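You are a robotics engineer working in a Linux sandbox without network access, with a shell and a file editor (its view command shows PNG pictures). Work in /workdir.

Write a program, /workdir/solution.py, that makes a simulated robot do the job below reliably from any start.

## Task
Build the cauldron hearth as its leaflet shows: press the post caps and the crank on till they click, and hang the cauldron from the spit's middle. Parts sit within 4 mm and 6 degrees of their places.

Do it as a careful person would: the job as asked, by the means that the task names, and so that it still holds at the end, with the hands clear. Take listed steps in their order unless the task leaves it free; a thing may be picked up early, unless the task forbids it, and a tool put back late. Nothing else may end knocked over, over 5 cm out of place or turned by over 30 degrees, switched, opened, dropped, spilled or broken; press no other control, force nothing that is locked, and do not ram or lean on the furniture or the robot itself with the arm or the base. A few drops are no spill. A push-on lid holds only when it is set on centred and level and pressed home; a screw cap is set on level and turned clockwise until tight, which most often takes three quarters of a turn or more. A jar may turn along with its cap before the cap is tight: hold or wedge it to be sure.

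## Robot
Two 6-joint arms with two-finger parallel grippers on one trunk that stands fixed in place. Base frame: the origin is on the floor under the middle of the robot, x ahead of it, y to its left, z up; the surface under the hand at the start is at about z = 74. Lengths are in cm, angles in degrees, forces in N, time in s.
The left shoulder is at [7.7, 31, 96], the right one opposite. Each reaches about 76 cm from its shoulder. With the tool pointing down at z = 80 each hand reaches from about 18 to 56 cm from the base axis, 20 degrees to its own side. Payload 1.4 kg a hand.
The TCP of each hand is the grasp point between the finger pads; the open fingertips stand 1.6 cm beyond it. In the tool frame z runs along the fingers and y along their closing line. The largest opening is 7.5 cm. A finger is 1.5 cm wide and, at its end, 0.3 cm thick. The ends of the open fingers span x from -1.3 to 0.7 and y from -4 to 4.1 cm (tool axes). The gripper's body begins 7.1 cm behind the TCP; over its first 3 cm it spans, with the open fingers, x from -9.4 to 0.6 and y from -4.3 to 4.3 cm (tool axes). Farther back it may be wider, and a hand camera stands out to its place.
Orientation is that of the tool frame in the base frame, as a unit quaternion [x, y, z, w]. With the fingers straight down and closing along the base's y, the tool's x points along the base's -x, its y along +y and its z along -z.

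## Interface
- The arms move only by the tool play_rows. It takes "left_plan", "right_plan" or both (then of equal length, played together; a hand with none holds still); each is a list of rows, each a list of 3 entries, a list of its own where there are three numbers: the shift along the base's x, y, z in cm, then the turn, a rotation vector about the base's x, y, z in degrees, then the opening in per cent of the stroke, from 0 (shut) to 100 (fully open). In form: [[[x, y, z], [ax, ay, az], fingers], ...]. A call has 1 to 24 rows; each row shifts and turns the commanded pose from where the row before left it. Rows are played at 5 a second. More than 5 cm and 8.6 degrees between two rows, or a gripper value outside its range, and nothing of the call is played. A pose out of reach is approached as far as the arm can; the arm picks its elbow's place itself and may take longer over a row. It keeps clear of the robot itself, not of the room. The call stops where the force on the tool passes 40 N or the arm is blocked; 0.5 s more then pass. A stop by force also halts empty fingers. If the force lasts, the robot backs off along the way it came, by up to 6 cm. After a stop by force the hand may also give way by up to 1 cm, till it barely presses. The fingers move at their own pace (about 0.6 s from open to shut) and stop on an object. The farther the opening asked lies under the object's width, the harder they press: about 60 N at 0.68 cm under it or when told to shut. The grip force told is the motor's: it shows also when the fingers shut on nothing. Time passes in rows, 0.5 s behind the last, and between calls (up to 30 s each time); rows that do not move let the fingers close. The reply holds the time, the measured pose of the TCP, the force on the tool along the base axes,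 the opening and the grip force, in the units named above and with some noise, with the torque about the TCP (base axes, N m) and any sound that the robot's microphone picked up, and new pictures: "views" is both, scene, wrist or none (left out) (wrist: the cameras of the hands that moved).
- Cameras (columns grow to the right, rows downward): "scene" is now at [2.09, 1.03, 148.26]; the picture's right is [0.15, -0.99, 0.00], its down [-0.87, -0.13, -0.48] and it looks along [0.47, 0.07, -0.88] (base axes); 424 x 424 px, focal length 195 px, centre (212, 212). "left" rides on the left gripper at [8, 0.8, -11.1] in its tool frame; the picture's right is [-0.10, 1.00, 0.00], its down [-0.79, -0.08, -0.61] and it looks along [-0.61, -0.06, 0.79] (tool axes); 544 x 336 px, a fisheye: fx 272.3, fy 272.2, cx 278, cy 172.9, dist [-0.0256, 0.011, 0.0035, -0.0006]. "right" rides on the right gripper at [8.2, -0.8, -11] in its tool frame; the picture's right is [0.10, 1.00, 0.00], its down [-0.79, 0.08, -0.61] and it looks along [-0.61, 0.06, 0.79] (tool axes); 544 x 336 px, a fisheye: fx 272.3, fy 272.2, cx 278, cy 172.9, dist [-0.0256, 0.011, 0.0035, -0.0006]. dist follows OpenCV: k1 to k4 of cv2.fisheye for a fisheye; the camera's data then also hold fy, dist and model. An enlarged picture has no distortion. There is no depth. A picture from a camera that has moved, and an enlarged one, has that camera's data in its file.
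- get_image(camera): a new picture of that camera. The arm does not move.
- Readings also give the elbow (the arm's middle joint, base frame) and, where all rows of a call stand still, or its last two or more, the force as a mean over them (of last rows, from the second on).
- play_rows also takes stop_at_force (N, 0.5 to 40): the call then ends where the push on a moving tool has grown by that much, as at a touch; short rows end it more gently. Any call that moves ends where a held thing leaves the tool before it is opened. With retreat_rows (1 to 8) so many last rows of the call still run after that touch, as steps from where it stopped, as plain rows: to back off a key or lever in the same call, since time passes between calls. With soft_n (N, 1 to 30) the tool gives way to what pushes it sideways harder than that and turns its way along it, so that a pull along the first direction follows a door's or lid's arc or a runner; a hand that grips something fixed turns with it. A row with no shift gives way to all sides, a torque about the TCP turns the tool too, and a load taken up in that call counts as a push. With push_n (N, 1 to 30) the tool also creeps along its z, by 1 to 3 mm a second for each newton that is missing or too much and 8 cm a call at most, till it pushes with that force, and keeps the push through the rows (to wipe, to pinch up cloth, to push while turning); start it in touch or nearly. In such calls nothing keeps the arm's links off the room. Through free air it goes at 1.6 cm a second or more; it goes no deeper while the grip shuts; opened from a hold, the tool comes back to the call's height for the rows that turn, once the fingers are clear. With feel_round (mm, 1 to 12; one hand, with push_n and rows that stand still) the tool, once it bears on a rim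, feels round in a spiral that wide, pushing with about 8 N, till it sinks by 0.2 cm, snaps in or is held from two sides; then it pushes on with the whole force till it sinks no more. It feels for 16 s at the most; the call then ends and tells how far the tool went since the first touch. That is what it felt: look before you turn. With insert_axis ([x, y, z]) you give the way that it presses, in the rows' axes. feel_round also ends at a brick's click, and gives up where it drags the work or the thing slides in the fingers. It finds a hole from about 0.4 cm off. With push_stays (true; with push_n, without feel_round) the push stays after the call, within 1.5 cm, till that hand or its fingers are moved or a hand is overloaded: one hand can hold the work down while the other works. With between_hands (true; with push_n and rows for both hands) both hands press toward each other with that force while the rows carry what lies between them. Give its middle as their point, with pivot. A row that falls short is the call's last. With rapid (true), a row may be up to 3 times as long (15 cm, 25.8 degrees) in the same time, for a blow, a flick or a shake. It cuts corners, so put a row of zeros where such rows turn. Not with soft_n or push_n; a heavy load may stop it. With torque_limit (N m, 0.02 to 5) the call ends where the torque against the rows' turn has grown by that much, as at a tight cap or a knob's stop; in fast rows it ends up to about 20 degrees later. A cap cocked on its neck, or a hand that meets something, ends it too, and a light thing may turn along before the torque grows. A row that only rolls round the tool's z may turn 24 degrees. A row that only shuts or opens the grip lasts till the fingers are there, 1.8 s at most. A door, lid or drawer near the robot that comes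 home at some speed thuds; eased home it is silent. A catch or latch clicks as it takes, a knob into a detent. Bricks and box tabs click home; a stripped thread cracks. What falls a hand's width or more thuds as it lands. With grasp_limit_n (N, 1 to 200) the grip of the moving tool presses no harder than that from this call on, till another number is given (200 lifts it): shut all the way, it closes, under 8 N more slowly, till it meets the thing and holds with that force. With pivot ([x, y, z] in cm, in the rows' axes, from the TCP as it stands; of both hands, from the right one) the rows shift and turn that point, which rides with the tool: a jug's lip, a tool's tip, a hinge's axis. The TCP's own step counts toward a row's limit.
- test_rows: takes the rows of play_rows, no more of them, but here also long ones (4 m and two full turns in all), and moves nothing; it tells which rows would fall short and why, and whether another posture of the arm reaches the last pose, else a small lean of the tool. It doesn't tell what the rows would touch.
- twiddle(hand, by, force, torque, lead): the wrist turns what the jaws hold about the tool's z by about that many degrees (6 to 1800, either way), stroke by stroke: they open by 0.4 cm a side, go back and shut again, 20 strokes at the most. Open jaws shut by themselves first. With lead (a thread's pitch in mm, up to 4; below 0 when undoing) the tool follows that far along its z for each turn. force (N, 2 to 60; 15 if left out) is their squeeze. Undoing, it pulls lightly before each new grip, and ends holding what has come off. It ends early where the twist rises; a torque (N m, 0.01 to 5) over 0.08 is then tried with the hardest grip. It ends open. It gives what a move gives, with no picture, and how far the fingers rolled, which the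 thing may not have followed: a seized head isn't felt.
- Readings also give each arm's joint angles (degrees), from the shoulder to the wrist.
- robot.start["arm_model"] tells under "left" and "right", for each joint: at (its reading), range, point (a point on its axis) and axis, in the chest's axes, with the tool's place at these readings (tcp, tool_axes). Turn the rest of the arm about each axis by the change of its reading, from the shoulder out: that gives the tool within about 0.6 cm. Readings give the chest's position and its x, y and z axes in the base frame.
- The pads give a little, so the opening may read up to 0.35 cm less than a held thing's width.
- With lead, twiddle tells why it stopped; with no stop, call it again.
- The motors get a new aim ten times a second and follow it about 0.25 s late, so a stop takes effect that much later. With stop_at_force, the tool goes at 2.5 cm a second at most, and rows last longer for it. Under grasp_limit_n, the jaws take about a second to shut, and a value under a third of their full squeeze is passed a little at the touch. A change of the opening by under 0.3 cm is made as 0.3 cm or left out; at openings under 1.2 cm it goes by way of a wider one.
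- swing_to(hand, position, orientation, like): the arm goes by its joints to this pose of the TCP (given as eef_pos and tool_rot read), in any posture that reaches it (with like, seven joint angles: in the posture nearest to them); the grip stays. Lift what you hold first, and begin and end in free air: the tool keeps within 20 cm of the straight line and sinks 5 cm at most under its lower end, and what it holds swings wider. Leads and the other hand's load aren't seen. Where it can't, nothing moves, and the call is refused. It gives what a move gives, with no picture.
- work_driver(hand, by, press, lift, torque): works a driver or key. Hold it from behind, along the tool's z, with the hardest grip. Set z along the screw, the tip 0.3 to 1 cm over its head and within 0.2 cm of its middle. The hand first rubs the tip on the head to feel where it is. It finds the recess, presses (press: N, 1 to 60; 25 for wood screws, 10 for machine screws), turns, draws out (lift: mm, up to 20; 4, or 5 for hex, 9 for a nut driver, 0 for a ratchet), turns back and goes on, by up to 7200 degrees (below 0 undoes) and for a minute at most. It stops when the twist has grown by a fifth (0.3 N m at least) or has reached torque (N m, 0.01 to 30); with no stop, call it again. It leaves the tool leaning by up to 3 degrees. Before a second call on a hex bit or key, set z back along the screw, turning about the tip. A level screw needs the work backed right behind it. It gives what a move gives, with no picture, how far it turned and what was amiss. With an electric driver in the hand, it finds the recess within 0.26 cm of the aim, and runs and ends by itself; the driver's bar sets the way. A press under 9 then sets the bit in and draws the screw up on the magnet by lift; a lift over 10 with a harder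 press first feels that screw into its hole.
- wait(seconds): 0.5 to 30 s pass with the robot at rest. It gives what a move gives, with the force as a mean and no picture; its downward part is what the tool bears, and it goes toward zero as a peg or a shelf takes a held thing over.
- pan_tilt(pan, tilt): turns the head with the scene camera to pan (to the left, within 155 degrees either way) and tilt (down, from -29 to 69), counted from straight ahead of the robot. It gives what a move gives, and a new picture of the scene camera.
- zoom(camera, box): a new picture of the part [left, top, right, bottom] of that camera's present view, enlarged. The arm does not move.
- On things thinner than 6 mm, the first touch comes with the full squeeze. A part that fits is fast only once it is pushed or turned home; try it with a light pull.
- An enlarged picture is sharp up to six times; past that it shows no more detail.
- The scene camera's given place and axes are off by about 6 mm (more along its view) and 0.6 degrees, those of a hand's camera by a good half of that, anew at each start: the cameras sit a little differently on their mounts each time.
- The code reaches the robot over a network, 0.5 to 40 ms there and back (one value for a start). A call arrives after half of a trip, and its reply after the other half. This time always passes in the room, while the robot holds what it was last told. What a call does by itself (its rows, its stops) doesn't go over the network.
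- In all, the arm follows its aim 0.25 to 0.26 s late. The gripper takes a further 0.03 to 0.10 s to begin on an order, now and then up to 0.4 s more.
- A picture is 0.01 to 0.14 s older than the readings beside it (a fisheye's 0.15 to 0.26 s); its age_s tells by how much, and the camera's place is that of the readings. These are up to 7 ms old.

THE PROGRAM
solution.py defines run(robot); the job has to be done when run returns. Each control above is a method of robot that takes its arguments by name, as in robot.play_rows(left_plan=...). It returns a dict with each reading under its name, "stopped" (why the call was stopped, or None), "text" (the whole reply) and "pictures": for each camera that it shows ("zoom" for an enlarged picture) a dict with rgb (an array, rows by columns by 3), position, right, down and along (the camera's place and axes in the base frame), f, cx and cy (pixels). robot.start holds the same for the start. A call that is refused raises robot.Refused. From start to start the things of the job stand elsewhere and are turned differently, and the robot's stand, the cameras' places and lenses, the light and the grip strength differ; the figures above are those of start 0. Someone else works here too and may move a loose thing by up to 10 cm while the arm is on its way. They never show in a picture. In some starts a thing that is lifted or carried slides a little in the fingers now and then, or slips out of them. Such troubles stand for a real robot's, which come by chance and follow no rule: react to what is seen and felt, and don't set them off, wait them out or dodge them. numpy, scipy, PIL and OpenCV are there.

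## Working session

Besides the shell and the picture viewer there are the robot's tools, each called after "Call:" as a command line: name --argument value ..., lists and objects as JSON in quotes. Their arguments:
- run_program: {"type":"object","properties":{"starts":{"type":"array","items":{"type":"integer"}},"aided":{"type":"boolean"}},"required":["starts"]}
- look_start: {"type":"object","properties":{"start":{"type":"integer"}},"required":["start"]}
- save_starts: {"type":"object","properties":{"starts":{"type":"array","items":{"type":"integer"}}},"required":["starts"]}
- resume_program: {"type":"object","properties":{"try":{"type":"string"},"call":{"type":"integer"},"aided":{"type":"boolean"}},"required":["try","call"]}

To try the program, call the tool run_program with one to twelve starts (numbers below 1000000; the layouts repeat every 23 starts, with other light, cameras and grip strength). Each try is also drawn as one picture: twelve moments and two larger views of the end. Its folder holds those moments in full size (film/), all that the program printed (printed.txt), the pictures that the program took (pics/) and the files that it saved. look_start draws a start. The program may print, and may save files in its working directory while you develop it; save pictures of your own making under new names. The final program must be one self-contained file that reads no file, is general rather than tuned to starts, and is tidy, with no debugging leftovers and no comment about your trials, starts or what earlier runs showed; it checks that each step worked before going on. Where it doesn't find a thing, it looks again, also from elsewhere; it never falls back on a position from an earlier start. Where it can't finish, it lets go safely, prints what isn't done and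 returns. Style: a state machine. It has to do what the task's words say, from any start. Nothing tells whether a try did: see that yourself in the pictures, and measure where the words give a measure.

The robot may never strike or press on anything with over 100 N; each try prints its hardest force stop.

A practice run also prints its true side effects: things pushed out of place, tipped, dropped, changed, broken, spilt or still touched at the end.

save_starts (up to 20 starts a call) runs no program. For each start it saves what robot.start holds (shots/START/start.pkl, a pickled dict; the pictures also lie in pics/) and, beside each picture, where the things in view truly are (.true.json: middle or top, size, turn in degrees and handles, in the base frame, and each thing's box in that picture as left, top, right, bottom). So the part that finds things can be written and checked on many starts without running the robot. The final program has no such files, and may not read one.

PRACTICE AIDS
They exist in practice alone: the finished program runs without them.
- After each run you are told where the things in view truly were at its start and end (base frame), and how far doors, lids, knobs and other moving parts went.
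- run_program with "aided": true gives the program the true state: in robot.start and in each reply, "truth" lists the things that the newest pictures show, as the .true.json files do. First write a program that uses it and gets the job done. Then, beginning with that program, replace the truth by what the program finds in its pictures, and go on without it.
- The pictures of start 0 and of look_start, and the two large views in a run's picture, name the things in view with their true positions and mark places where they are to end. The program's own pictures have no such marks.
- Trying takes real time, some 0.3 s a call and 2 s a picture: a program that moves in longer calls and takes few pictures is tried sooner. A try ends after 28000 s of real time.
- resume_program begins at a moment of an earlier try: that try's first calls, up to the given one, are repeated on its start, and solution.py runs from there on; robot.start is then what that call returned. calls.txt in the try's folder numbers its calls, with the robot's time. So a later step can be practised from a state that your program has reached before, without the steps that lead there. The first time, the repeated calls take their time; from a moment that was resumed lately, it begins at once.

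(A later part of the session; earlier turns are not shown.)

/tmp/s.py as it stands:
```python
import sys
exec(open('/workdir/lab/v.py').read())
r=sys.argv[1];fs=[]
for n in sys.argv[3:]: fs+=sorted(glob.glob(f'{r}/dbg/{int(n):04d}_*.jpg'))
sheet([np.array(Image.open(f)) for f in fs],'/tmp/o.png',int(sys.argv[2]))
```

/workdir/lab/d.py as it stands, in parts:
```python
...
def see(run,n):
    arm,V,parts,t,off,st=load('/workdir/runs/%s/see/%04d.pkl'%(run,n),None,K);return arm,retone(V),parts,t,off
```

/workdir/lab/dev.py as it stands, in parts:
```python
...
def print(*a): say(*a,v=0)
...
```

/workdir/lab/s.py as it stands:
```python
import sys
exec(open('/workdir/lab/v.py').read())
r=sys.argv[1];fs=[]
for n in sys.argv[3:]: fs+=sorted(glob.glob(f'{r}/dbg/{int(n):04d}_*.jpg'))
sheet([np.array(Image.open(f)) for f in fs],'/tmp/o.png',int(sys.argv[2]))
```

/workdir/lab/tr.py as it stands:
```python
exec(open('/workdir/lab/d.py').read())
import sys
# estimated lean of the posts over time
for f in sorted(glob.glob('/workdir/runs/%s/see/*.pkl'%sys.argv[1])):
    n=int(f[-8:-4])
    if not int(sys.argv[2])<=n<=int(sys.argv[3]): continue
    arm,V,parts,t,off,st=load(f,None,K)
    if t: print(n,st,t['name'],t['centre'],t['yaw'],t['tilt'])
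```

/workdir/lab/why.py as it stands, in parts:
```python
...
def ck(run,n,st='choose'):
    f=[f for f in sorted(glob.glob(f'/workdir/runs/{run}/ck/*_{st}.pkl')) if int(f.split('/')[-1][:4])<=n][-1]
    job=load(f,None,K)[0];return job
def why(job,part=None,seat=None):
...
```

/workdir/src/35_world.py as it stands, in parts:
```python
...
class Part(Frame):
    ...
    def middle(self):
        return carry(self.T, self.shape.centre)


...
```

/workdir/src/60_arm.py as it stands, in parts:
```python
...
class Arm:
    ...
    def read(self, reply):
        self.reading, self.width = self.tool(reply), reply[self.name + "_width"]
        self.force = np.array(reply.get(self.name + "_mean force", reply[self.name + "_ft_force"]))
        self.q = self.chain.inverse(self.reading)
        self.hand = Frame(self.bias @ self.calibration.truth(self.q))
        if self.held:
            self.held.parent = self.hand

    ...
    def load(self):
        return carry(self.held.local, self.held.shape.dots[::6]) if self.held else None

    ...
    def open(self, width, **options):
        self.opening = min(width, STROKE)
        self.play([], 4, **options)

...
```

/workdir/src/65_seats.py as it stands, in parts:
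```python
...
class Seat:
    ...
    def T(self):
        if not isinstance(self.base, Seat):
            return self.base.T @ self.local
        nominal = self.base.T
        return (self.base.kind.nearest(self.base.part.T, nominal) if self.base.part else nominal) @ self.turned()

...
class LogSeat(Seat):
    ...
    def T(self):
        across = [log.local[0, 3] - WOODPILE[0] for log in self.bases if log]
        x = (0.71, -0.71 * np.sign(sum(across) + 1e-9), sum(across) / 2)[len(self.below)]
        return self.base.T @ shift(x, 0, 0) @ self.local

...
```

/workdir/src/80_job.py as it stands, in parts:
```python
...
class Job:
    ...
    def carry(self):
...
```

```bash
cd /workdir; awk '$1>=668 && $1<=752' runs/036_start103/full.txt | cut -c1-112 | grep -v " cal \| guess \| other \| - choose"
```

```text
668 at [-0.01 -1.84 -0.11] [-0.2 0. -0.2] F [0.3 -0.2 -0.5] w 1.47
669 at [-0.06 -1.89 -0.01] [0. 0.4 0.1] F [-0.6 -0.1 0.3] w 1.47
671 see crank [0.91 0.95 0.96 0.87 0.73] h 0.18 p 0.01 0.1 e [0.14 -0. -0.06] tilt 90.0/90 ray 0.9%
672 at [0.08 -1.55 0.06] [-0.1 -0.2 0.2] F [0.8 -0.5 -0.5] w 1.47
673 at [0.08 -1.54 0.07] [-0. -0.3 0.2] F [0.4 -0.2 -0.3] w 1.47
674 at [0.08 -1.51 0.04] [-0.1 0.2 -0.3] F [0.2 -0.2 -0.9] w 1.47
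675 at [0.06 -1.52 0.07] [0. -0.1 0.1] F [0.2 0. -0.2] w 1.47
676 at [0.07 -1.57 0.09] [0. -0.1 0.1] F [1. -0. -0.3] w 1.47
677 at [0.06 -1.57 0.09] [0. -0.1 0.1] F [0.8 0.1 -0.1] w 1.47
678 at [0.07 -0.85 0.13] [-0.1 -0.1 -0.4] F [0.4 -2.1 0.6] w 1.47
679 at [0.13 -0.8 0.14] [-0.6 -0.4 -0.6] F [0.5 -1.7 -0.1] w 1.47
680 at [0.49 -0.78 0.38] [-0.5 -1.3 -1.] F [0.9 -1.5 -0.2] w 1.47
681 at [-0.05 -0.72 -0.08] [-0.5 -0. -0.7] F [-0.2 -1.8 -0.2] w 1.47
682 at [0.23 -0.7 0.28] [-0.3 -0.8 -0.5] F [1. -1.6 -0.2] w 1.47
682 - insert 26s
683 at [0.3 -0.61 0.25] [-0.3 -0.7 -0.9] F [0.1 -2.7 0.3] w 1.47
684 at [0.39 -0.62 0.23] [-0.5 -0.7 -1.2] F [0.1 -1.8 0.] w 1.47
686 see crank [0.72 0.91 0.97 0.68 0.66] h 0.14 p 0.01 0.2 e [-0.07 0.2 -0.1] tilt 91.4/90 ray 0.2%
687 at [0.34 -0.59 0.07] [-0.3 -0.5 -0.9] F [-0.7 -2.9 0.3] w 1.47
687 - push 8s
688 at [0.1 -0.59 0.05] [-0. -0.3 -0.1] F [-0.6 -2. -0.6] w 1.47
690 at [0.09 -0.64 0.06] [-0. -0.3 -0.1] F [0.3 -5.4 -0.3] w 1.47
692 at [0.02 -0.61 0.08] [0.1 -0.1 0.1] F [-0.8 -6.9 -0.3] w 1.47
694 at [0.02 -0.53 0.09] [0.2 -0.1 0.] F [0.5 -9.3 1.] w 1.47
696 at [0.05 -0.49 0.11] [0.3 -0.1 -0.1] F [-0.3 -11.8 0.8] w 1.47
698 at [0.11 -0.47 0.14] [0.2 -0.3 -0.2] F [-0.7 -13.4 0.2] w 1.47
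700 at [0.2 -0.43 0.13] [0. -0.5 -0.5] F [-0.2 -14.8 0.6] w 1.47
702 at [0.21 -0.37 0.15] [0.2 -0.6 -0.6] F [ 0.4 -17. 0.4] w 1.47
704 at [0.24 -0.29 0.17] [0.1 -0.3 -0.7] F [-1. -18.5 0.4] w 1.47
706 at [0.29 -0.26 0.18] [-0.2 -0.4 -0.7] F [ 0.2 -20. 1.4] w 1.47
708 at [0.37 -0.36 0.17] [-0.3 -0.6 -1.] F [ 0.2 -19.2 1.] w 1.47
710 at [0.38 -0.5 0.15] [-0.8 -0.6 -1.] F [-0.7 -15.9 1.4] w 1.47
712 at [0.44 -0.61 0.14] [-0.7 -0.9 -0.8] F [-0.6 -12.8 0.8] w 1.47
714 at [0.41 -0.76 0.13] [-1. -0.8 -0.8] F [-1.8 -9.3 0.6] w 1.47
716 at [0.4 -0.86 0.11] [-0.8 -0.8 -0.8] F [0.8 -6.9 0.8] w 1.47
718 at [0.4 -0.92 0.07] [-0.8 -0.8 -0.8] F [-0.8 -4. 0.4] w 1.47
720 at [0.28 -1. 0.05] [-0.4 -0.6 -0.5] F [-0.9 -1.3 -0.2] w 1.47
722 at [0.13 -1.2 0.03] [-0.2 -0.3 -0.3] F [-0.8 0.3 -0.] w 1.47
723 - press 50s
724 at [0.16 -1.21 -0.01] [-0.3 -0.5 -0.4] F [0.5 -0.2 -0.2] w 1.47
731 - release 10s
732 see crank [0.92 0.37 0.89] h 0.17 p 0.30 1.6 e [-7.21 -0.08 15.1] tilt 90.6/90 ray -100.4%
734 see crank [0. 0.47 0.76] h 0.02 p 0.03 0.4 e [-5.37 0.33 13.17] tilt 90.5/90 ray -57.2%
734 miss [ 1.27 0.17 107.07]
737 see crank [0.91 0.55 0. ] h 0.12 p 0.06 0.9 e [-5.5 0.26 15.51] tilt 89.5/90 ray -43.3%
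737 miss [1.32 0.12 13.55]
737 setback: the crank doesn't sit right
742 see post [0.92 0.99] h 0.02 p 0.00 0.4 e [-0.04 -0.02 0.01] tilt 0.3/0 ray -0.1%
746 see post [0.94 0.98] h 0.12 p 0.03 0.7 e [-0.12 -0. 0.01] tilt 0.8/0 ray -0.3%
746 - recover 15s
746 plan crank right w 1.60 pad [2.8 0. -2.8] z [0.5 0.9 -0.] off 4.50
750 see crank [0. 0.41] h 0.11 p 0.07 0.3 e [-5.51 0.3 15.46] tilt 89.6/90 ray -29.2%
750 setback: the crank isn't where it was
```

```bash
cd /workdir; cat > /tmp/s2.py <<'EOF'
import re,glob,numpy as np
for f in sorted(glob.glob('/workdir/runs/03[2-6]_*/full.txt')):
    L=open(f).read().split('\n')
    for i,l in enumerate(L):
        if re.match(r'\d+ - steady',l):
            ys=[];o=None;snap='';end=None;n=l.split()[0]
            for m in L[i+1:]:
                a=re.match(r'\d+ at \[([^\]]*)\].*F \[([^\]]*)\]',m)
                if a: ys.append('%d'%(-100*float(a[1].split()[1])));F=float(a[2].split()[1])
                if re.match(r'\d+ - (insert|push)',m): ys.append('|')
                b=re.match(r'\d+ other \[([^\]]*)\]',m)
                if b and o is None: o=b[1].split()[1];k=len(ys)
                if 'snap' in m: snap='snap@%.0f'%-F
                if re.match(r'\d+ - press',m) or 'setback' in m: break
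            if o is None: print(f[15:17]+f[23:-9],n,'none');continue
            j=ys.index('|');print(f[15:17]+f[23:-9],n,' '.join(ys[max(j-4,0):k]),'o',o,snap,'end',ys[-1])
EOF
python3 /tmp/s2.py
```

```text
3249 600 164 157 156 49 | 15 -2 | -16 o 0.02 snap@13 end 3
3250 709 153 158 150 42 | 21 1 | -21 o 0.15 snap@14 end 5
3251 631 187 187 158 36 | 19 2 | -8 o -0.01 snap@13 end 25
3255 647 152 151 156 54 | 31 7 | -6 o -0.11 snap@12 end 60
3256 711 154 152 158 21 | 9 -3 | -16 o -0.01 snap@12 end 19
3257 668 182 150 153 26 | 18 -1 | -18 o 0.07 snap@13 end 11
3275 696 181 187 165 34 | 14 1 | -18 o 0.05 snap@12 end -3
3351 705 150 158 150 41 | 19 5 | -2 o -0.09 snap@16 end 56
3370 1057 185 184 153 40 | 22 14 | -1 o -0.08 snap@12 end 77
3372 581 185 152 159 37 | 16 -3 | -28 o -0.01 snap@13 end 9
3375 630 182 182 158 41 | 19 9 | -1 o -0.11 snap@14 end 37
3492 636 86 74 71 69 | 64 68 53 | 52 o 0.13  end 111
3492 759 185 182 160 40 | 8 -6 | -21 o 0.05 snap@12 end -30
3493 725 184 186 163 39 | 10 2 | -10 o -0.06 snap@14 end 47
3494 840 186 178 150 56 | 22 6 | -9 o -0.13 snap@10 end 49
3495 596 152 160 155 52 | 21 -28 | -42 o -0.02 snap@10 end 2
3496 609 152 99 94 61 | 5 9 3 | -3 o 0.02 snap@13 end 19
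3497 624 93 83 81 35 | 32 -4 | -15 o 0.08 snap@14 end 48
36101 657 160 154 155 54 | 15 -3 | -17 o -0.08 snap@12 end 5
36102 1350 151 97 95 43 | 32 11 | 6 o -0.05 snap@13 end 66
36103 659 80 78 72 70 | 61 62 59 | 59 o 0.11  end 120
3698 671 96 83 82 43 | 10 -3 | -11 o 0.01 snap@12 end 25
3699 618 182 179 155 47 | 15 10 | -6 o 0.01 snap@15 end 41
```

```bash
cd /workdir; awk '$1>=1372 && $1<=1524' runs/036_start102/full.txt | cut -c1-118 | grep -v " cal \| guess \| other \| - choose" | awk '/ at /{k++; if(k%2) next} {print}'
```

```text
1373 at [-0.34 -0.82 0.14] [-0.8 0.6 0.1] F [0.1 -2.2 -0.] w 1.48
1375 at [0.03 -0.76 0.05] [-0.9 -0.2 -0.] F [-0.8 -1.6 -1.3] w 1.48
1377 at [-0.08 -0.88 0.36] [-1.1 0.3 0.] F [0.4 0.2 -0.2] w 1.48
1380 see crank [0.86 0.92 0.9 0.87 0.86] h 0.15 p 0.03 0.5 e [-0.01 -0.05 -0.01] tilt 91.5/90 ray 0.1%
1381 at [-0.02 -2.5 -0.04] [-0. 0.2 -0.] F [-1.6 0.3 -0.5] w 1.48
1383 see crank [0.9 0.92 0.93 0.86 0.87] h 0.07 p 0.01 0.2 e [0.03 -0.1 -0.02] tilt 90.2/91 ray 0.1%
1385 at [-0.1 -1.89 0.07] [-0.1 0.4 -0.] F [-0.6 -0.1 -0.3] w 1.48
1387 at [-0.09 -1.84 0.11] [0. 0.3 0.] F [0.2 -0.4 -0.5] w 1.48
1389 at [-0.06 -1.86 0.1] [0. 0.3 0.] F [0.5 -0. -0.3] w 1.48
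1391 at [-0.06 -1.87 0.12] [0. 0.3 0.] F [0.3 0.1 -0.4] w 1.48
1393 see crank [0.9 0.94 0.86 0.9 0.88] h 0.08 p 0.01 0.0 e [0.11 -0.06 0. ] tilt 90.1/91 ray -0.1%
1395 at [-0.08 -1.56 0.26] [0.1 0.1 0.1] F [1.3 -0.4 -0.2] w 1.48
1397 at [-0.13 -1.57 0.16] [0.1 0.4 0.] F [-0.4 0.1 -0.3] w 1.48
1399 at [-0.12 -1.54 0.14] [0.1 0.4 0.] F [-1.2 0.3 -0.6] w 1.48
1401 at [-0.09 -1.57 0.2] [0. 0.4 -0.] F [-0.3 -0.1 -0.6] w 1.48
1403 at [-0.09 -0.88 0.25] [-0.2 0.5 -0.3] F [0.4 -2.6 -0.] w 1.48
1405 at [0.07 -0.87 0.14] [-0.6 -0.1 -0.3] F [-0.1 -2.2 -0.6] w 1.48
1407 at [0.07 -0.84 0.12] [-0.9 0. -0.3] F [1.4 -2.1 0.4] w 1.48
1409 at [0.03 -0.99 0.18] [-1. 0. -0.3] F [-0.3 -0.2 -0.6] w 1.48
1412 see crank [0.89 0.93 0.87 0.88 0.87] h 0.08 p 0.00 0.1 e [0.07 -0.12 -0.01] tilt 91.0/90 ray 0.1%
1413 at [-0.1 -2.49 0.13] [0. 0.3 0.2] F [-1.9 0.4 -0.2] w 1.48
1415 see crank [0.9 0.93 0.93 0.86 0.87] h 0.04 p 0.00 0.2 e [0.08 -0.13 -0.03] tilt 90.2/91 ray 0.2%
1417 at [-0.13 -1.85 -0. ] [0.1 0.3 0.] F [0.9 -0.4 -0.1] w 1.48
1419 at [-0.18 -1.86 0.02] [0. 0.5 0.2] F [-0.2 -0.1 -0.7] w 1.48
1421 at [-0.12 -1.88 0.03] [-0.1 0.3 0.1] F [-0.3 -0.1 -0.3] w 1.48
1423 at [-0.01 -1.87 0.12] [-0.1 0.2 0.1] F [1.1 -0.2 -0.1] w 1.48
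1425 see crank [0.91 0.94 0.86 0.89 0.88] h 0.11 p 0.00 0.2 e [0.05 0. 0.03] tilt 90.4/91 ray -0.2%
1427 at [-0.12 -1.6 0. ] [0. 0.5 -0.1] F [1.2 -0.2 -0.1] w 1.48
1429 at [-0.07 -1.53 0.19] [-0.1 0.2 0.2] F [-0.2 -0.2 -0.1] w 1.48
1431 at [-0.13 -1.57 0.13] [-0.1 0.4 0.1] F [-1.4 0.2 -0.3] w 1.48
1433 at [-0.09 -1.51 0.1] [0.2 0.4 0.1] F [-0.9 0.1 0.1] w 1.48
1435 at [-0. -0.95 0.1] [-0.3 0.3 -0.3] F [1.1 -2.8 0.4] w 1.48
1436 - insert 95s
1437 at [-0.07 -0.32 -0.08] [-0.8 0. 0.3] F [-0.6 -0.3 -1.4] w 1.48
1438 see crank [0.88 0.92 1. 0.84 0.9] h 0.10 p 0.02 0.4 e [0.04 -0.05 0.03] tilt 90.7/90 ray -0.2%
1439 - push 4s
1440 at [0. -0.06 -0.01] [-0.5 0.2 -0.1] F [0.4 -2.4 -1.4] w 1.48
1444 at [0.06 0.01 0.01] [-0.5 0.2 -0.3] F [-0.4 -6.7 -1.2] w 1.48
1448 at [0.15 0.13 0.02] [-0.4 0.2 -0.4] F [ 1.9 -11. -0.6] w 1.48
1451 > heard: snap
1452 at [0.21 0.1 -0. ] [-0.6 -0.1 -0.5] F [ 0.6 -12.6 -0.4] w 1.48
1456 at [0.15 -0.22 0. ] [-0.8 0.1 -0.6] F [-0.5 -5.9 -0.9] w 1.48
1460 at [0.18 -0.66 -0.04] [-1. 0.2 -0.8] F [-0.8 -0.1 -1.3] w 1.46
1461 - press 26s
1469 - release 8s
1470 see crank [0.88 0.92 0.62] h 0.15 p 0.17 0.5 e [0.08 -0.04 -0.1] tilt 90.4/90 ray 0.5%
1470 miss [0.49 0.19 3.58]
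1472 see crank [0. 0.83 0. ] h 0.01 p 0.03 0.2 e [0.12 -0.02 0.04] tilt 91.3/90 ray 0.4%
1472 miss [0.48 0.12 5.59]
1474 see crank [0.95 0.92 0. ] h 0.13 p 0.15 0.3 e [0.07 0.01 -0.05] tilt 89.6/90 ray 0.4%
1474 miss [0.48 0.12 3.95]
1474 setback: the crank doesn't sit right
1478 see post [0.9 0.99] h 0.07 p 0.01 0.3 e [-0.07 0.02 0.01] tilt 0.1/0 ray -0.2%
1482 see post [0.93 0.97] h 0.07 p 0.00 0.0 e [0.01 -0.08 -0.01] tilt 0.2/0 ray -0.1%
1482 - recover 8s
1482 plan crank right w 1.60 pad [3.1 0.2 -2.4] z [0.5 0.8 -0.4] off 4.50
1485 see crank [0. 0.91] h 0.11 p 0.06 0.2 e [0.05 -0.03 -0.01] tilt 89.8/90 ray 0.2%
1487 see crank [0. 0.92] h 0.13 p 0.04 0.3 e [0.04 0.01 -0. ] tilt 89.9/90 ray 0.2%
1506 - pick 23s
1507 see crank [0.91 0.48] h 0.06 p 0.19 1.9 e [-0.19 -0.08 0.06] tilt 90.7/88 ray -1.5%
1508 > heard: pop, thud
1508 - carry 9s
1512 see spit [0.59 0.2] h 0.16 p 0.03 0.1 e [-0.9 1.59 -1.37] tilt 90.1/82 ray -5.5%
1512 setback: the spit isn't where it was
1514 - recover 2s
1515 see crank [0.71 0.37] h 0.22 p 0.09 0.4 e [-0.11 -0.69 0.13] tilt 85.1/82 ray -0.4%
1518 - carry 14s
1522 see spit [0.62 0.27] h 0.15 p 0.23 0.1 e [0.52 3.59 -1.08] tilt 90.2/93 ray -13.4%
1522 setback: the spit isn't where it was
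1524 - recover 2s
```

```bash
cd /workdir; python3 lab/tr.py 036_start102 1200 1507 | cut -c3- | grep -v insert; python3 - <<'EOF'
exec(open('/workdir/lab/d.py').read())
for n in (1357,1438,1470,1474,1487):
  try: arm,V,parts,t,off=see('036_start102',n)
  except: continue
  print(n,{p.kind.name:carry(p.T,(0,0,0)).round(2)-arm.world.slab.T[:3,3].round(2) for p in arm.world.parts if p.kind.name in('spit','crank','little gear')},off)
EOF
python3 lab/s.py runs/036_start102 4 1470 1472 1474 1487
```

```text
1203 pick little spit gear [50.3, -21.4, 76.6] 180.00 90
1205 pick little spit gear [50.3, -21.4, 76.6] 180.00 90
1224 carry little spit gear [50.3, -21.4, 79.6] 178.00 90
1317 check little spit gear [46.1, -13.0, 90.0] 1.00 90
1320 pick spit crank [42.2, -24.0, 75.7] 0.00 90
1322 pick spit crank [42.2, -24.0, 75.7] 0.00 90
1337 carry spit crank [41.9, -23.9, 78.6] 0.00 90
1342 steady spit bar [46.1, -3.3, 90.1] 0.00 90
1344 steady spit bar [46.1, -3.3, 90.1] 0.00 90
1438 push spit crank [47.6, -15.5, 90.1] 1.00 90
1470 check spit crank [47.6, -15.6, 90.0] 0.00 90
1472 check spit crank [47.6, -15.6, 90.0] 0.00 90
1474 check spit crank [47.6, -15.6, 90.0] 0.00 90
1478 recover forked post [46.1, 4.5, 83.6] -90.00 0
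1482 recover forked post [46.1, -10.4, 83.6] -90.00 0
1485 pick spit crank [47.6, -15.6, 90.0] 0.00 90
1487 pick spit crank [47.6, -15.6, 90.0] 0.00 90
1507 carry spit crank [46.7, -15.6, 90.5] -1.00 88
0 1438 {'spit': array([2.8 , 0.29, 13.02]), 'crank': array([ 2.85, -10.48, 12.97]), 'little gear': array([2.94, -9.91, 13.01])} [0.72 0.59 0. ]
0 1470 {'spit': array([2.8 , 0.28, 13.02]), 'crank': array([ 2.98, -10.81, 12.86]), 'little gear': array([2.93, -9.89, 13.01])} [0.72 0.59 0. ]
0 1474 {'spit': array([2.79, 0.29, 13.02]), 'crank': array([ 3.04, -10.73, 12.92]), 'little gear': array([2.93, -9.89, 13.01])} [0.72 0.59 0. ]
0 1487 {'spit': array([2.79, 0.31, 13.02]), 'crank': array([ 2.93, -10.65, 12.99]), 'little gear': array([2.92, -9.89, 13.01])} [0.72 0.59 0. ]
```

```bash
cd /workdir
grep -i "pumpkin" runs/036_start100/full.txt | cut -c1-140 | head -14; cat lab/why.py; python3 - <<'EOF'
exec(open('/workdir/lab/why.py').read())
job=ck('036_start103',770,'choose');print([p.middle.round(1) for p in job.world.parts if p.kind.name=='crank'])
EOF
```

```text
9 guess pumpkin [0.54 0.81] [21.7 -22.3 75.6]
61 inspect pumpkin False [-0.37 0.18] [21.6 -22.5 75.9] e [0.09 -0.4 -0.01] tilt 84.8/122 ray -1.2%
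68 guess pumpkin [0.51 0.9] [21.6 -22.2 75.8]
72 inspect pumpkin False [-0.19 0.2] [21.5 -22.3 76.] e [-0.02 -0.24 0.06] tilt 119.3/122 ray 5.7%
83 guess pumpkin [0. 0.] [21.5 -22.3 76.]
97 guess pumpkin [0. 0.] [21.5 -22.3 76.]
99 guess pumpkin [0. 0.] [21.5 -22.3 76.]
101 guess pumpkin [0. 0.] [21.5 -22.3 76.]
109 guess pumpkin [0.14 0. ] [50.4 -22. 77.2]
113 guess pumpkin [0.56 0.73] [21.6 -22.3 75.7]
115 guess pumpkin [0.52 0.65] [21.5 -22.4 75.9]
119 guess pumpkin [0. 0.] [21.5 -22.4 75.9]
131 guess pumpkin [0. 0.] [21.5 -22.4 75.9]
131 guess pumpkin [0.19 0.26] [56.2 -41.8 75.8]
exec(open('/workdir/lab/d.py').read())
def ck(run,n,st='choose'):
    f=[f for f in sorted(glob.glob(f'/workdir/runs/{run}/ck/*_{st}.pkl')) if int(f.split('/')[-1][:4])<=n][-1]
    job=load(f,None,K)[0];return job
def why(job,part=None,seat=None):
    part=part or job.part;seat=seat or job.seat;G=part.kind.grips
    print(part.kind.name,part.middle,'axis',part.T[:3,2],'grips',G.poses.shape[:2])
    for a in job.arms:
        sp=Space(a,[part],alone=True,lenient=True);H=(part.T@G.poses).reshape(-1,4,4);w=np.repeat(G.widths,G.poses.shape[1]);q=a.calibration.posture(H)
        r=leeway(q)>0.5;b=r.copy();b[r]=off_body(a.chain,q[r],w[r]+1.4)>0.1
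        room=np.full(len(H),-9.);room[b]=sp.room(H[b],q[b],w[b]+1.4,2)
        lift=[shift(0,0,h)@part.T for h in (0,1.5,3)];c=G.costs(sp,lift,TAKE_SLACK);pl=seat.costs(G,sp)[0]
        print(a.name,'reach',r.sum(),'body',b.sum(),'room',(room>-.2).sum(),'best room',room.max(),'picks',np.isfinite(c).sum(),c.min(),'places',np.isfinite(pl).sum(),'both',np.isfinite(c.min(1)+pl).sum())
0 [array([51.4, -16.5, 91.2])]
```

```bash
cd /workdir; python3 - <<'EOF'
exec(open('/workdir/lab/why.py').read())
job=ck('036_start103',790,'choose');job.part=[p for p in job.world.parts if p.kind.name=='crank'][0];job.seat=job.seats[14];why(job)
EOF
grep "inspect pumpkin" runs/036_start100/full.txt | cut -c1-100 | sed -n '3,7p'; python3 lab/s.py runs/036_start100 4 61 72
```

```text
0 crank [56.91 -16.68 75.68] axis [-0.99 0.16 0. ] grips (1228, 1)
0 left reach 149 body 149 room 0 best room -2.22 picks 0 inf places 0 both 0
0 right reach 117 body 117 room 0 best room -0.46 picks 0 inf places 698 both 0
446 inspect pumpkin False [-0.17 0.19] [21.5 -22.3 75.9] e [0.01 -0.21 0.02] tilt 123.6/122 ray 0.3%
550 inspect pumpkin False [-0.07 0.53] [21.3 -22.2 76.] e [-0.2 -0.19 0.07] tilt 123.0/122 ray -0.4%
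587 inspect pumpkin False [-0.45 0.18] [50.3 -20.9 77.8] e [28.72 1.12 1.92] tilt 133.5/122 ray 36.8
613 inspect pumpkin False [-0.29 0.06] [48.5 -56.5 76.] e [26.92 -34.42 0.06] tilt 140.0/122 ray 114
661 inspect pumpkin False [-0.31 0.14] [21.6 -22.3 75.7] e [0.09 -0.2 -0.19] tilt 90.1/122 ray 1.3%
```

View /tmp/o.png

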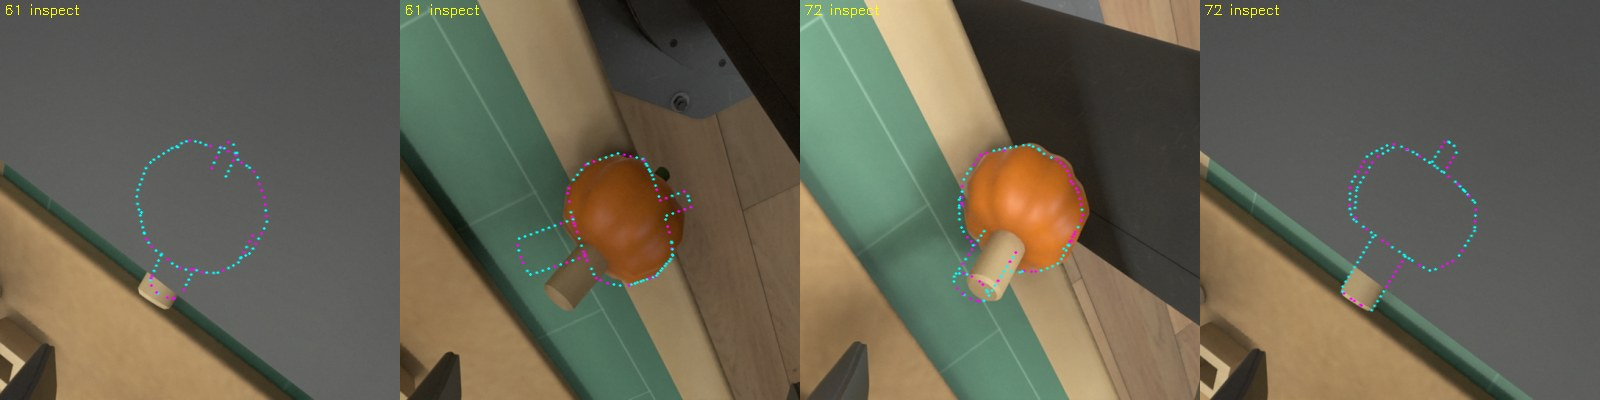

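```bash
cd /workdir; cat src/50_space.py src/45_hand.py; python3 - <<'EOF'
exec(open('/workdir/lab/d.py').read())
for n in (61,72):
  w,part,V,spot,t,off=load('/workdir/runs/036_start100/loc/%04d.pkl'%n,None,K)
  print([(v.source,v.camera.T[:3,3].round(1)) for v in V])
import pickle
L=pickle.load(open('/workdir/runs/036_start100/log.pkl','rb'))
print([(l[0],l[1],l[3].round()) for l in L if 57<=l[0]<=61])
EOF
```

```text
# ---------------------------------------------------------------- keeping clear

# The robot's base and chest, each as the x and z that it reaches to.
BODY, SHOULDER_RADIUS = ((16.5, 86.0), (7.0, 100.0)), 7.0
SPHERE = directions(20)


def ball_dots(centres, radii):
    return (centres[:, None] + radii[:, None, None] * SPHERE).reshape(-1, 3)


def off_body(chain, q, opening):
    """How far the robot, by its own readings, has the hand and the wrist from its body in a stack of postures."""
    links, sizes = arm_balls(chain, q)
    x, y, z = np.moveaxis(np.concatenate([hand_centres(chain.forward(q), opening), links[:, :-3]], 1), -1, 0)
    body = np.linalg.norm([x - chain.foot[0], y - chain.foot[1], np.maximum(z - chain.foot[2], 0)], axis=0) - SHOULDER_RADIUS
    for front, top in BODY:
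        body = np.minimum(body, np.hypot(np.maximum(x - front, 0), np.maximum(z - top, 0)))
    return (body - np.r_[BALLS[:, 3], sizes[:-3]]).min(1)


def clearance(tree, centres, radii, limit):
    """How far the nearest ball of each row keeps from the tree's points, up to a limit."""
    room = np.full(len(centres), limit, float)
    for group in (radii < 0.8, radii >= 0.8):
        if group.any() and len(centres):
            distance = tree.query(centres[:, group], distance_upper_bound=limit + radii[group].max())[0]
            room = np.minimum(room, (distance - radii[group]).min(1))
    return room


class Space:
    """The room that the table, the things on it, the robot's body and the other arm leave to one arm.

    A plan keeps a reserve of room and reach, which a lenient space gives up."""

    def __init__(self, arm, but=(), alone=False, floor=0.0, lenient=False):
        self.arm, self.world, self.floor, self.lenient = arm, arm.world, floor, lenient
        dots = [carry(b.T, b.shape.dots) for b in arm.world.things() if b not in but and b is not arm.held]
        self.tree = cKDTree(np.vstack(dots if alone else dots + [arm.other.dots()]))

    def room(self, T, q, opening, limit, load=None):
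        """Clearance of the hand, the forearm and a load (points in the tool frame) in a stack of postures."""
        links, sizes = arm_balls(self.arm.chain, q)
        centres, radii = np.concatenate([hand_centres(T, opening), links], 1), np.r_[BALLS[:, 3], sizes]
        if load is not None:
            centres, radii = np.concatenate([centres, carry(T, load)], 1), np.r_[radii, np.full(len(load), 0.1)]
        room = (centres[..., 2] - self.world.level(centres) - radii).min(1) - self.floor
        live = room > -0.4
        room[live] = np.minimum(room[live], clearance(self.tree, centres[live], radii, limit))
        return np.minimum(room, limit)

    def cost(self, T, opening, need, load=None):
        """What speaks against each of a stack of hand poses; infinite if out of reach or tighter than need."""
        q = self.arm.calibration.posture(T)
        spare = leeway(q)
        least_spare, least_room, least_off = (0.5, -0.25, 0.1) if self.lenient else (4, 0, 0.6)
        live = spare > least_spare
        opening = np.broadcast_to(opening, len(T))
        live[live] = off_body(self.arm.chain, q[live], opening[live]) > least_off
        room = self.room(T[live], q[live], opening[live], need + 1.2, load) - need
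        cost = np.full(len(T), np.inf)
        cost[live] = 4 * np.exp(-np.maximum(room, 0) / 0.3) + 4 * np.exp(-spare[live] / 7)
        cost[live] += np.where(room < least_room, np.inf, 0)
        return cost

    def screened(self, eyes, point, skip):
        """Whether something stands in the line from each eye to a point, its last few centimetres aside."""
        to = eyes - point
        steps = np.linspace(skip, np.linalg.norm(to, axis=1), 16).T
        return clearance(self.tree, point + unit(to)[:, None] * steps[..., None], np.zeros(16), 0.9) < 0.8

    def route(self, goal, margin):
        """Postures, one for each row, that lead from the present one to the goal; None if there are none."""
        arm, calibration, rng = self.arm, self.arm.calibration, self.world.rng
        load, opening = arm.load(), arm.width
        ends = np.array([arm.q, goal])
        places = calibration.truth(ends)
        tight = self.room(places, ends, opening, margin, load)
        least_off = min(off_body(arm.chain, ends, opening).min() - 0.1, 0.5)

        def spare(q):
            T = calibration.truth(q)
            away = np.linalg.norm(T[:, None, :3, 3] - places[:, :3, 3], axis=2)
            room = self.room(T, q, opening, margin + 1.5, load)
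            need = np.minimum((tight - 0.1 - 0.2 * np.abs(tight) + 0.15 * away).min(1), margin)
            return np.minimum(room - need, off_body(arm.chain, q, opening) - least_off), room, T

        def leg(a, b):
            return np.linspace(a, b, int(np.abs(b - a).max() / 1.2) + 3)

        nodes = ends
        if spare(leg(*ends))[0].min() < 0:
            T = calibration.truth(np.linspace(*ends, 5))
            moves = [(back, up, pull) for back in (0, 3, 7) for up in (0, 4, 9, 16, 23) for pull in (0, 8)]
            vias = [shift(-pull, 0, up) @ U @ shift(0, 0, -back) for U in T for back, up, pull in moves]
            vias += [nudge(vias[i], rng.normal(0, (5, 5, 4, 0.4, 0.4, 0.4))) for i in rng.integers(len(vias), size=60)]
            q = calibration.posture(np.array(vias))
            q = q[leeway(q) > 1]
            q = q[np.abs(q[:, None] - ends).max(2).min(1) > 1]
            nodes = np.vstack([ends, q[spare(q)[0] > 0.2]])
        marks = np.c_[nodes / 4, calibration.truth(nodes)[:, :3, 3]]
        length, tried = np.linalg.norm(marks[:, None] - marks, axis=2) + 2, set()
        while len(tried) < 500:
            before = dijkstra(length, indices=1, return_predecessors=True)[1]
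            if before[0] < 0:
                return None
            path = [0]
            while path[-1] != 1:
                path.append(before[path[-1]])
            for a, b in zip(path, path[1:]):
                if (a, b) not in tried:
                    tried.add((a, b))
                    if spare(leg(nodes[a], nodes[b]))[0].min() < 0:
                        length[a, b] = length[b, a] = 0
                        length[[a, b]] *= 1.02
                        length[:, [a, b]] *= 1.02
                        break
            else:
                return np.vstack([self.pace(q, *spare(q)[1:]) for q in map(leg, nodes[path], nodes[path[1:]])])
        return None

    @staticmethod
    def pace(q, room, T):
        """Thin a straight leg out to rows, the shorter the less room there is; it ends with a row at rest."""
        shifts = np.linalg.norm(np.diff(T[:, :3, 3], axis=0), axis=1)
        turns = np.degrees(Rotation.from_matrix(T[1:, :3, :3] @ T[:-1, :3, :3].swapaxes(1, 2)).magnitude())
        turns = np.maximum(turns, np.abs(np.diff(q, axis=0)).max(1))
        time = np.r_[0, np.cumsum(np.maximum(shifts, turns / 2) / np.clip(room[1:], 1.0, 3.2))]
        at = np.interp(np.linspace(0, time[-1], int(time[-1]) + 2), time, np.linspace(0, 1, len(q)))
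        return q[0] + np.outer(np.r_[at[1:], 1], q[-1] - q[0])


# ---------------------------------------------------------------- the shape of the hand

STROKE = 7.5
# Sections of a finger in the tool frame: z, the x of its slanted back, its thickness.
FINGER = np.array([(1.6, -0.5, 0.3), (-0.9, -3.0, 0.7), (-3.1, -5.2, 1.7), (-4.7, -7.5, 2.5), (-5.3, -9.6, 2.6),
                   (-6.4, -9.6, 2.6)])
FINGER_FRONT = 0.65


def finger_shape(side):
    rows = [[(x, side * y, z) for x in (FINGER_FRONT, back) for y in (0, thick)] for z, back, thick in FINGER]
    return Shape([Solid(np.array(a + b), "black") for a, b in zip(rows, rows[1:])])


def palm_shape():
    return Shape([box((-9.4, 0.9), (-4.4, 4.4), (-8.8, -6.4), "black"),
                  rod((-4.4, 0, -8.8), (-4.4, 0, -19), 3.2, "black", 8), rod((0, 0, -10), (7, 0, -13), 1.0, "black", 6)])


def hand_balls():
    """Balls that fill the shut hand: x, y, z, radius, and the share of the opening by which each moves."""
    balls, z = [], FINGER[0, 0] - 0.15
    while z > FINGER[-1, 0]:
        back, thick = (np.interp(-z, -FINGER[:, 0], FINGER[:, k]) for k in (1, 2))
        r = thick / 2
        pitch = max(0.4, 1.3 * r)
        balls += [(x, side * r, z, r, side / 2) for side in (1, -1)
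                  for x in np.linspace(back + r, FINGER_FRONT - r, int((FINGER_FRONT - back) / pitch) + 1)]
        z -= pitch
    balls += [(x, y, -7.6, 1.6, 0) for x in np.linspace(-8.4, -0.4, 5) for y in np.linspace(-3.4, 3.4, 4)]
    balls += [(-4.4, 0, z, 3.3, 0) for z in (-10.5, -13, -15.5)] + [(-8.3, 0, -10, 2.2, 0)]
    balls += [(8.6, y, -11.9, 2.0, 0) for y in (-0.8, 0.8)] + [(x, 0, -10 - x / 3, 1.6, 0) for x in (1, 3.5, 6)]
    return np.array(balls)


BALLS = hand_balls()
PIECES = finger_shape(1), finger_shape(-1), palm_shape()


def hand_centres(T, opening):
    """Where the hand's balls lie in a stack of poses, each with its own opening."""
    return carry(T, BALLS[:, :3]) + (BALLS[:, 4] * np.reshape(opening, (-1, 1)))[..., None] * T[:, None, :3, 1]


def arm_balls(chain, q):
    """Centres and radii of balls that cover the wrist and the forearm in a stack of postures."""
    points, axes, _ = chain.links(q)
    elbow, knuckle, wrist = points[:, 2], points[:, 3], points[:, 4]
    centres = [wrist + k * axes[:, 4] for k in (-7, -3.5, 0, 3.5, 7)]
    centres += [(wrist + knuckle) / 2] + [knuckle + t * (elbow - knuckle) for t in (0, 0.2, 0.4, 0.6)]
    return np.stack(centres, 1), np.array([3.8] * 5 + [5.5] * 5)


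0 [('right', array([12.5, -16. , 91.4])), ('right', array([20.4, -33.9, 91.2]))]
0 [('right', array([26.2, -32.3, 91.8])), ('right', array([12.5, -15.7, 91.7]))]
0 [(58, 'right', array([51., 22., 127., 48., 113., 32.])), (60, 'right', array([14., -1., 144., 38., 66., -50.]))]
```

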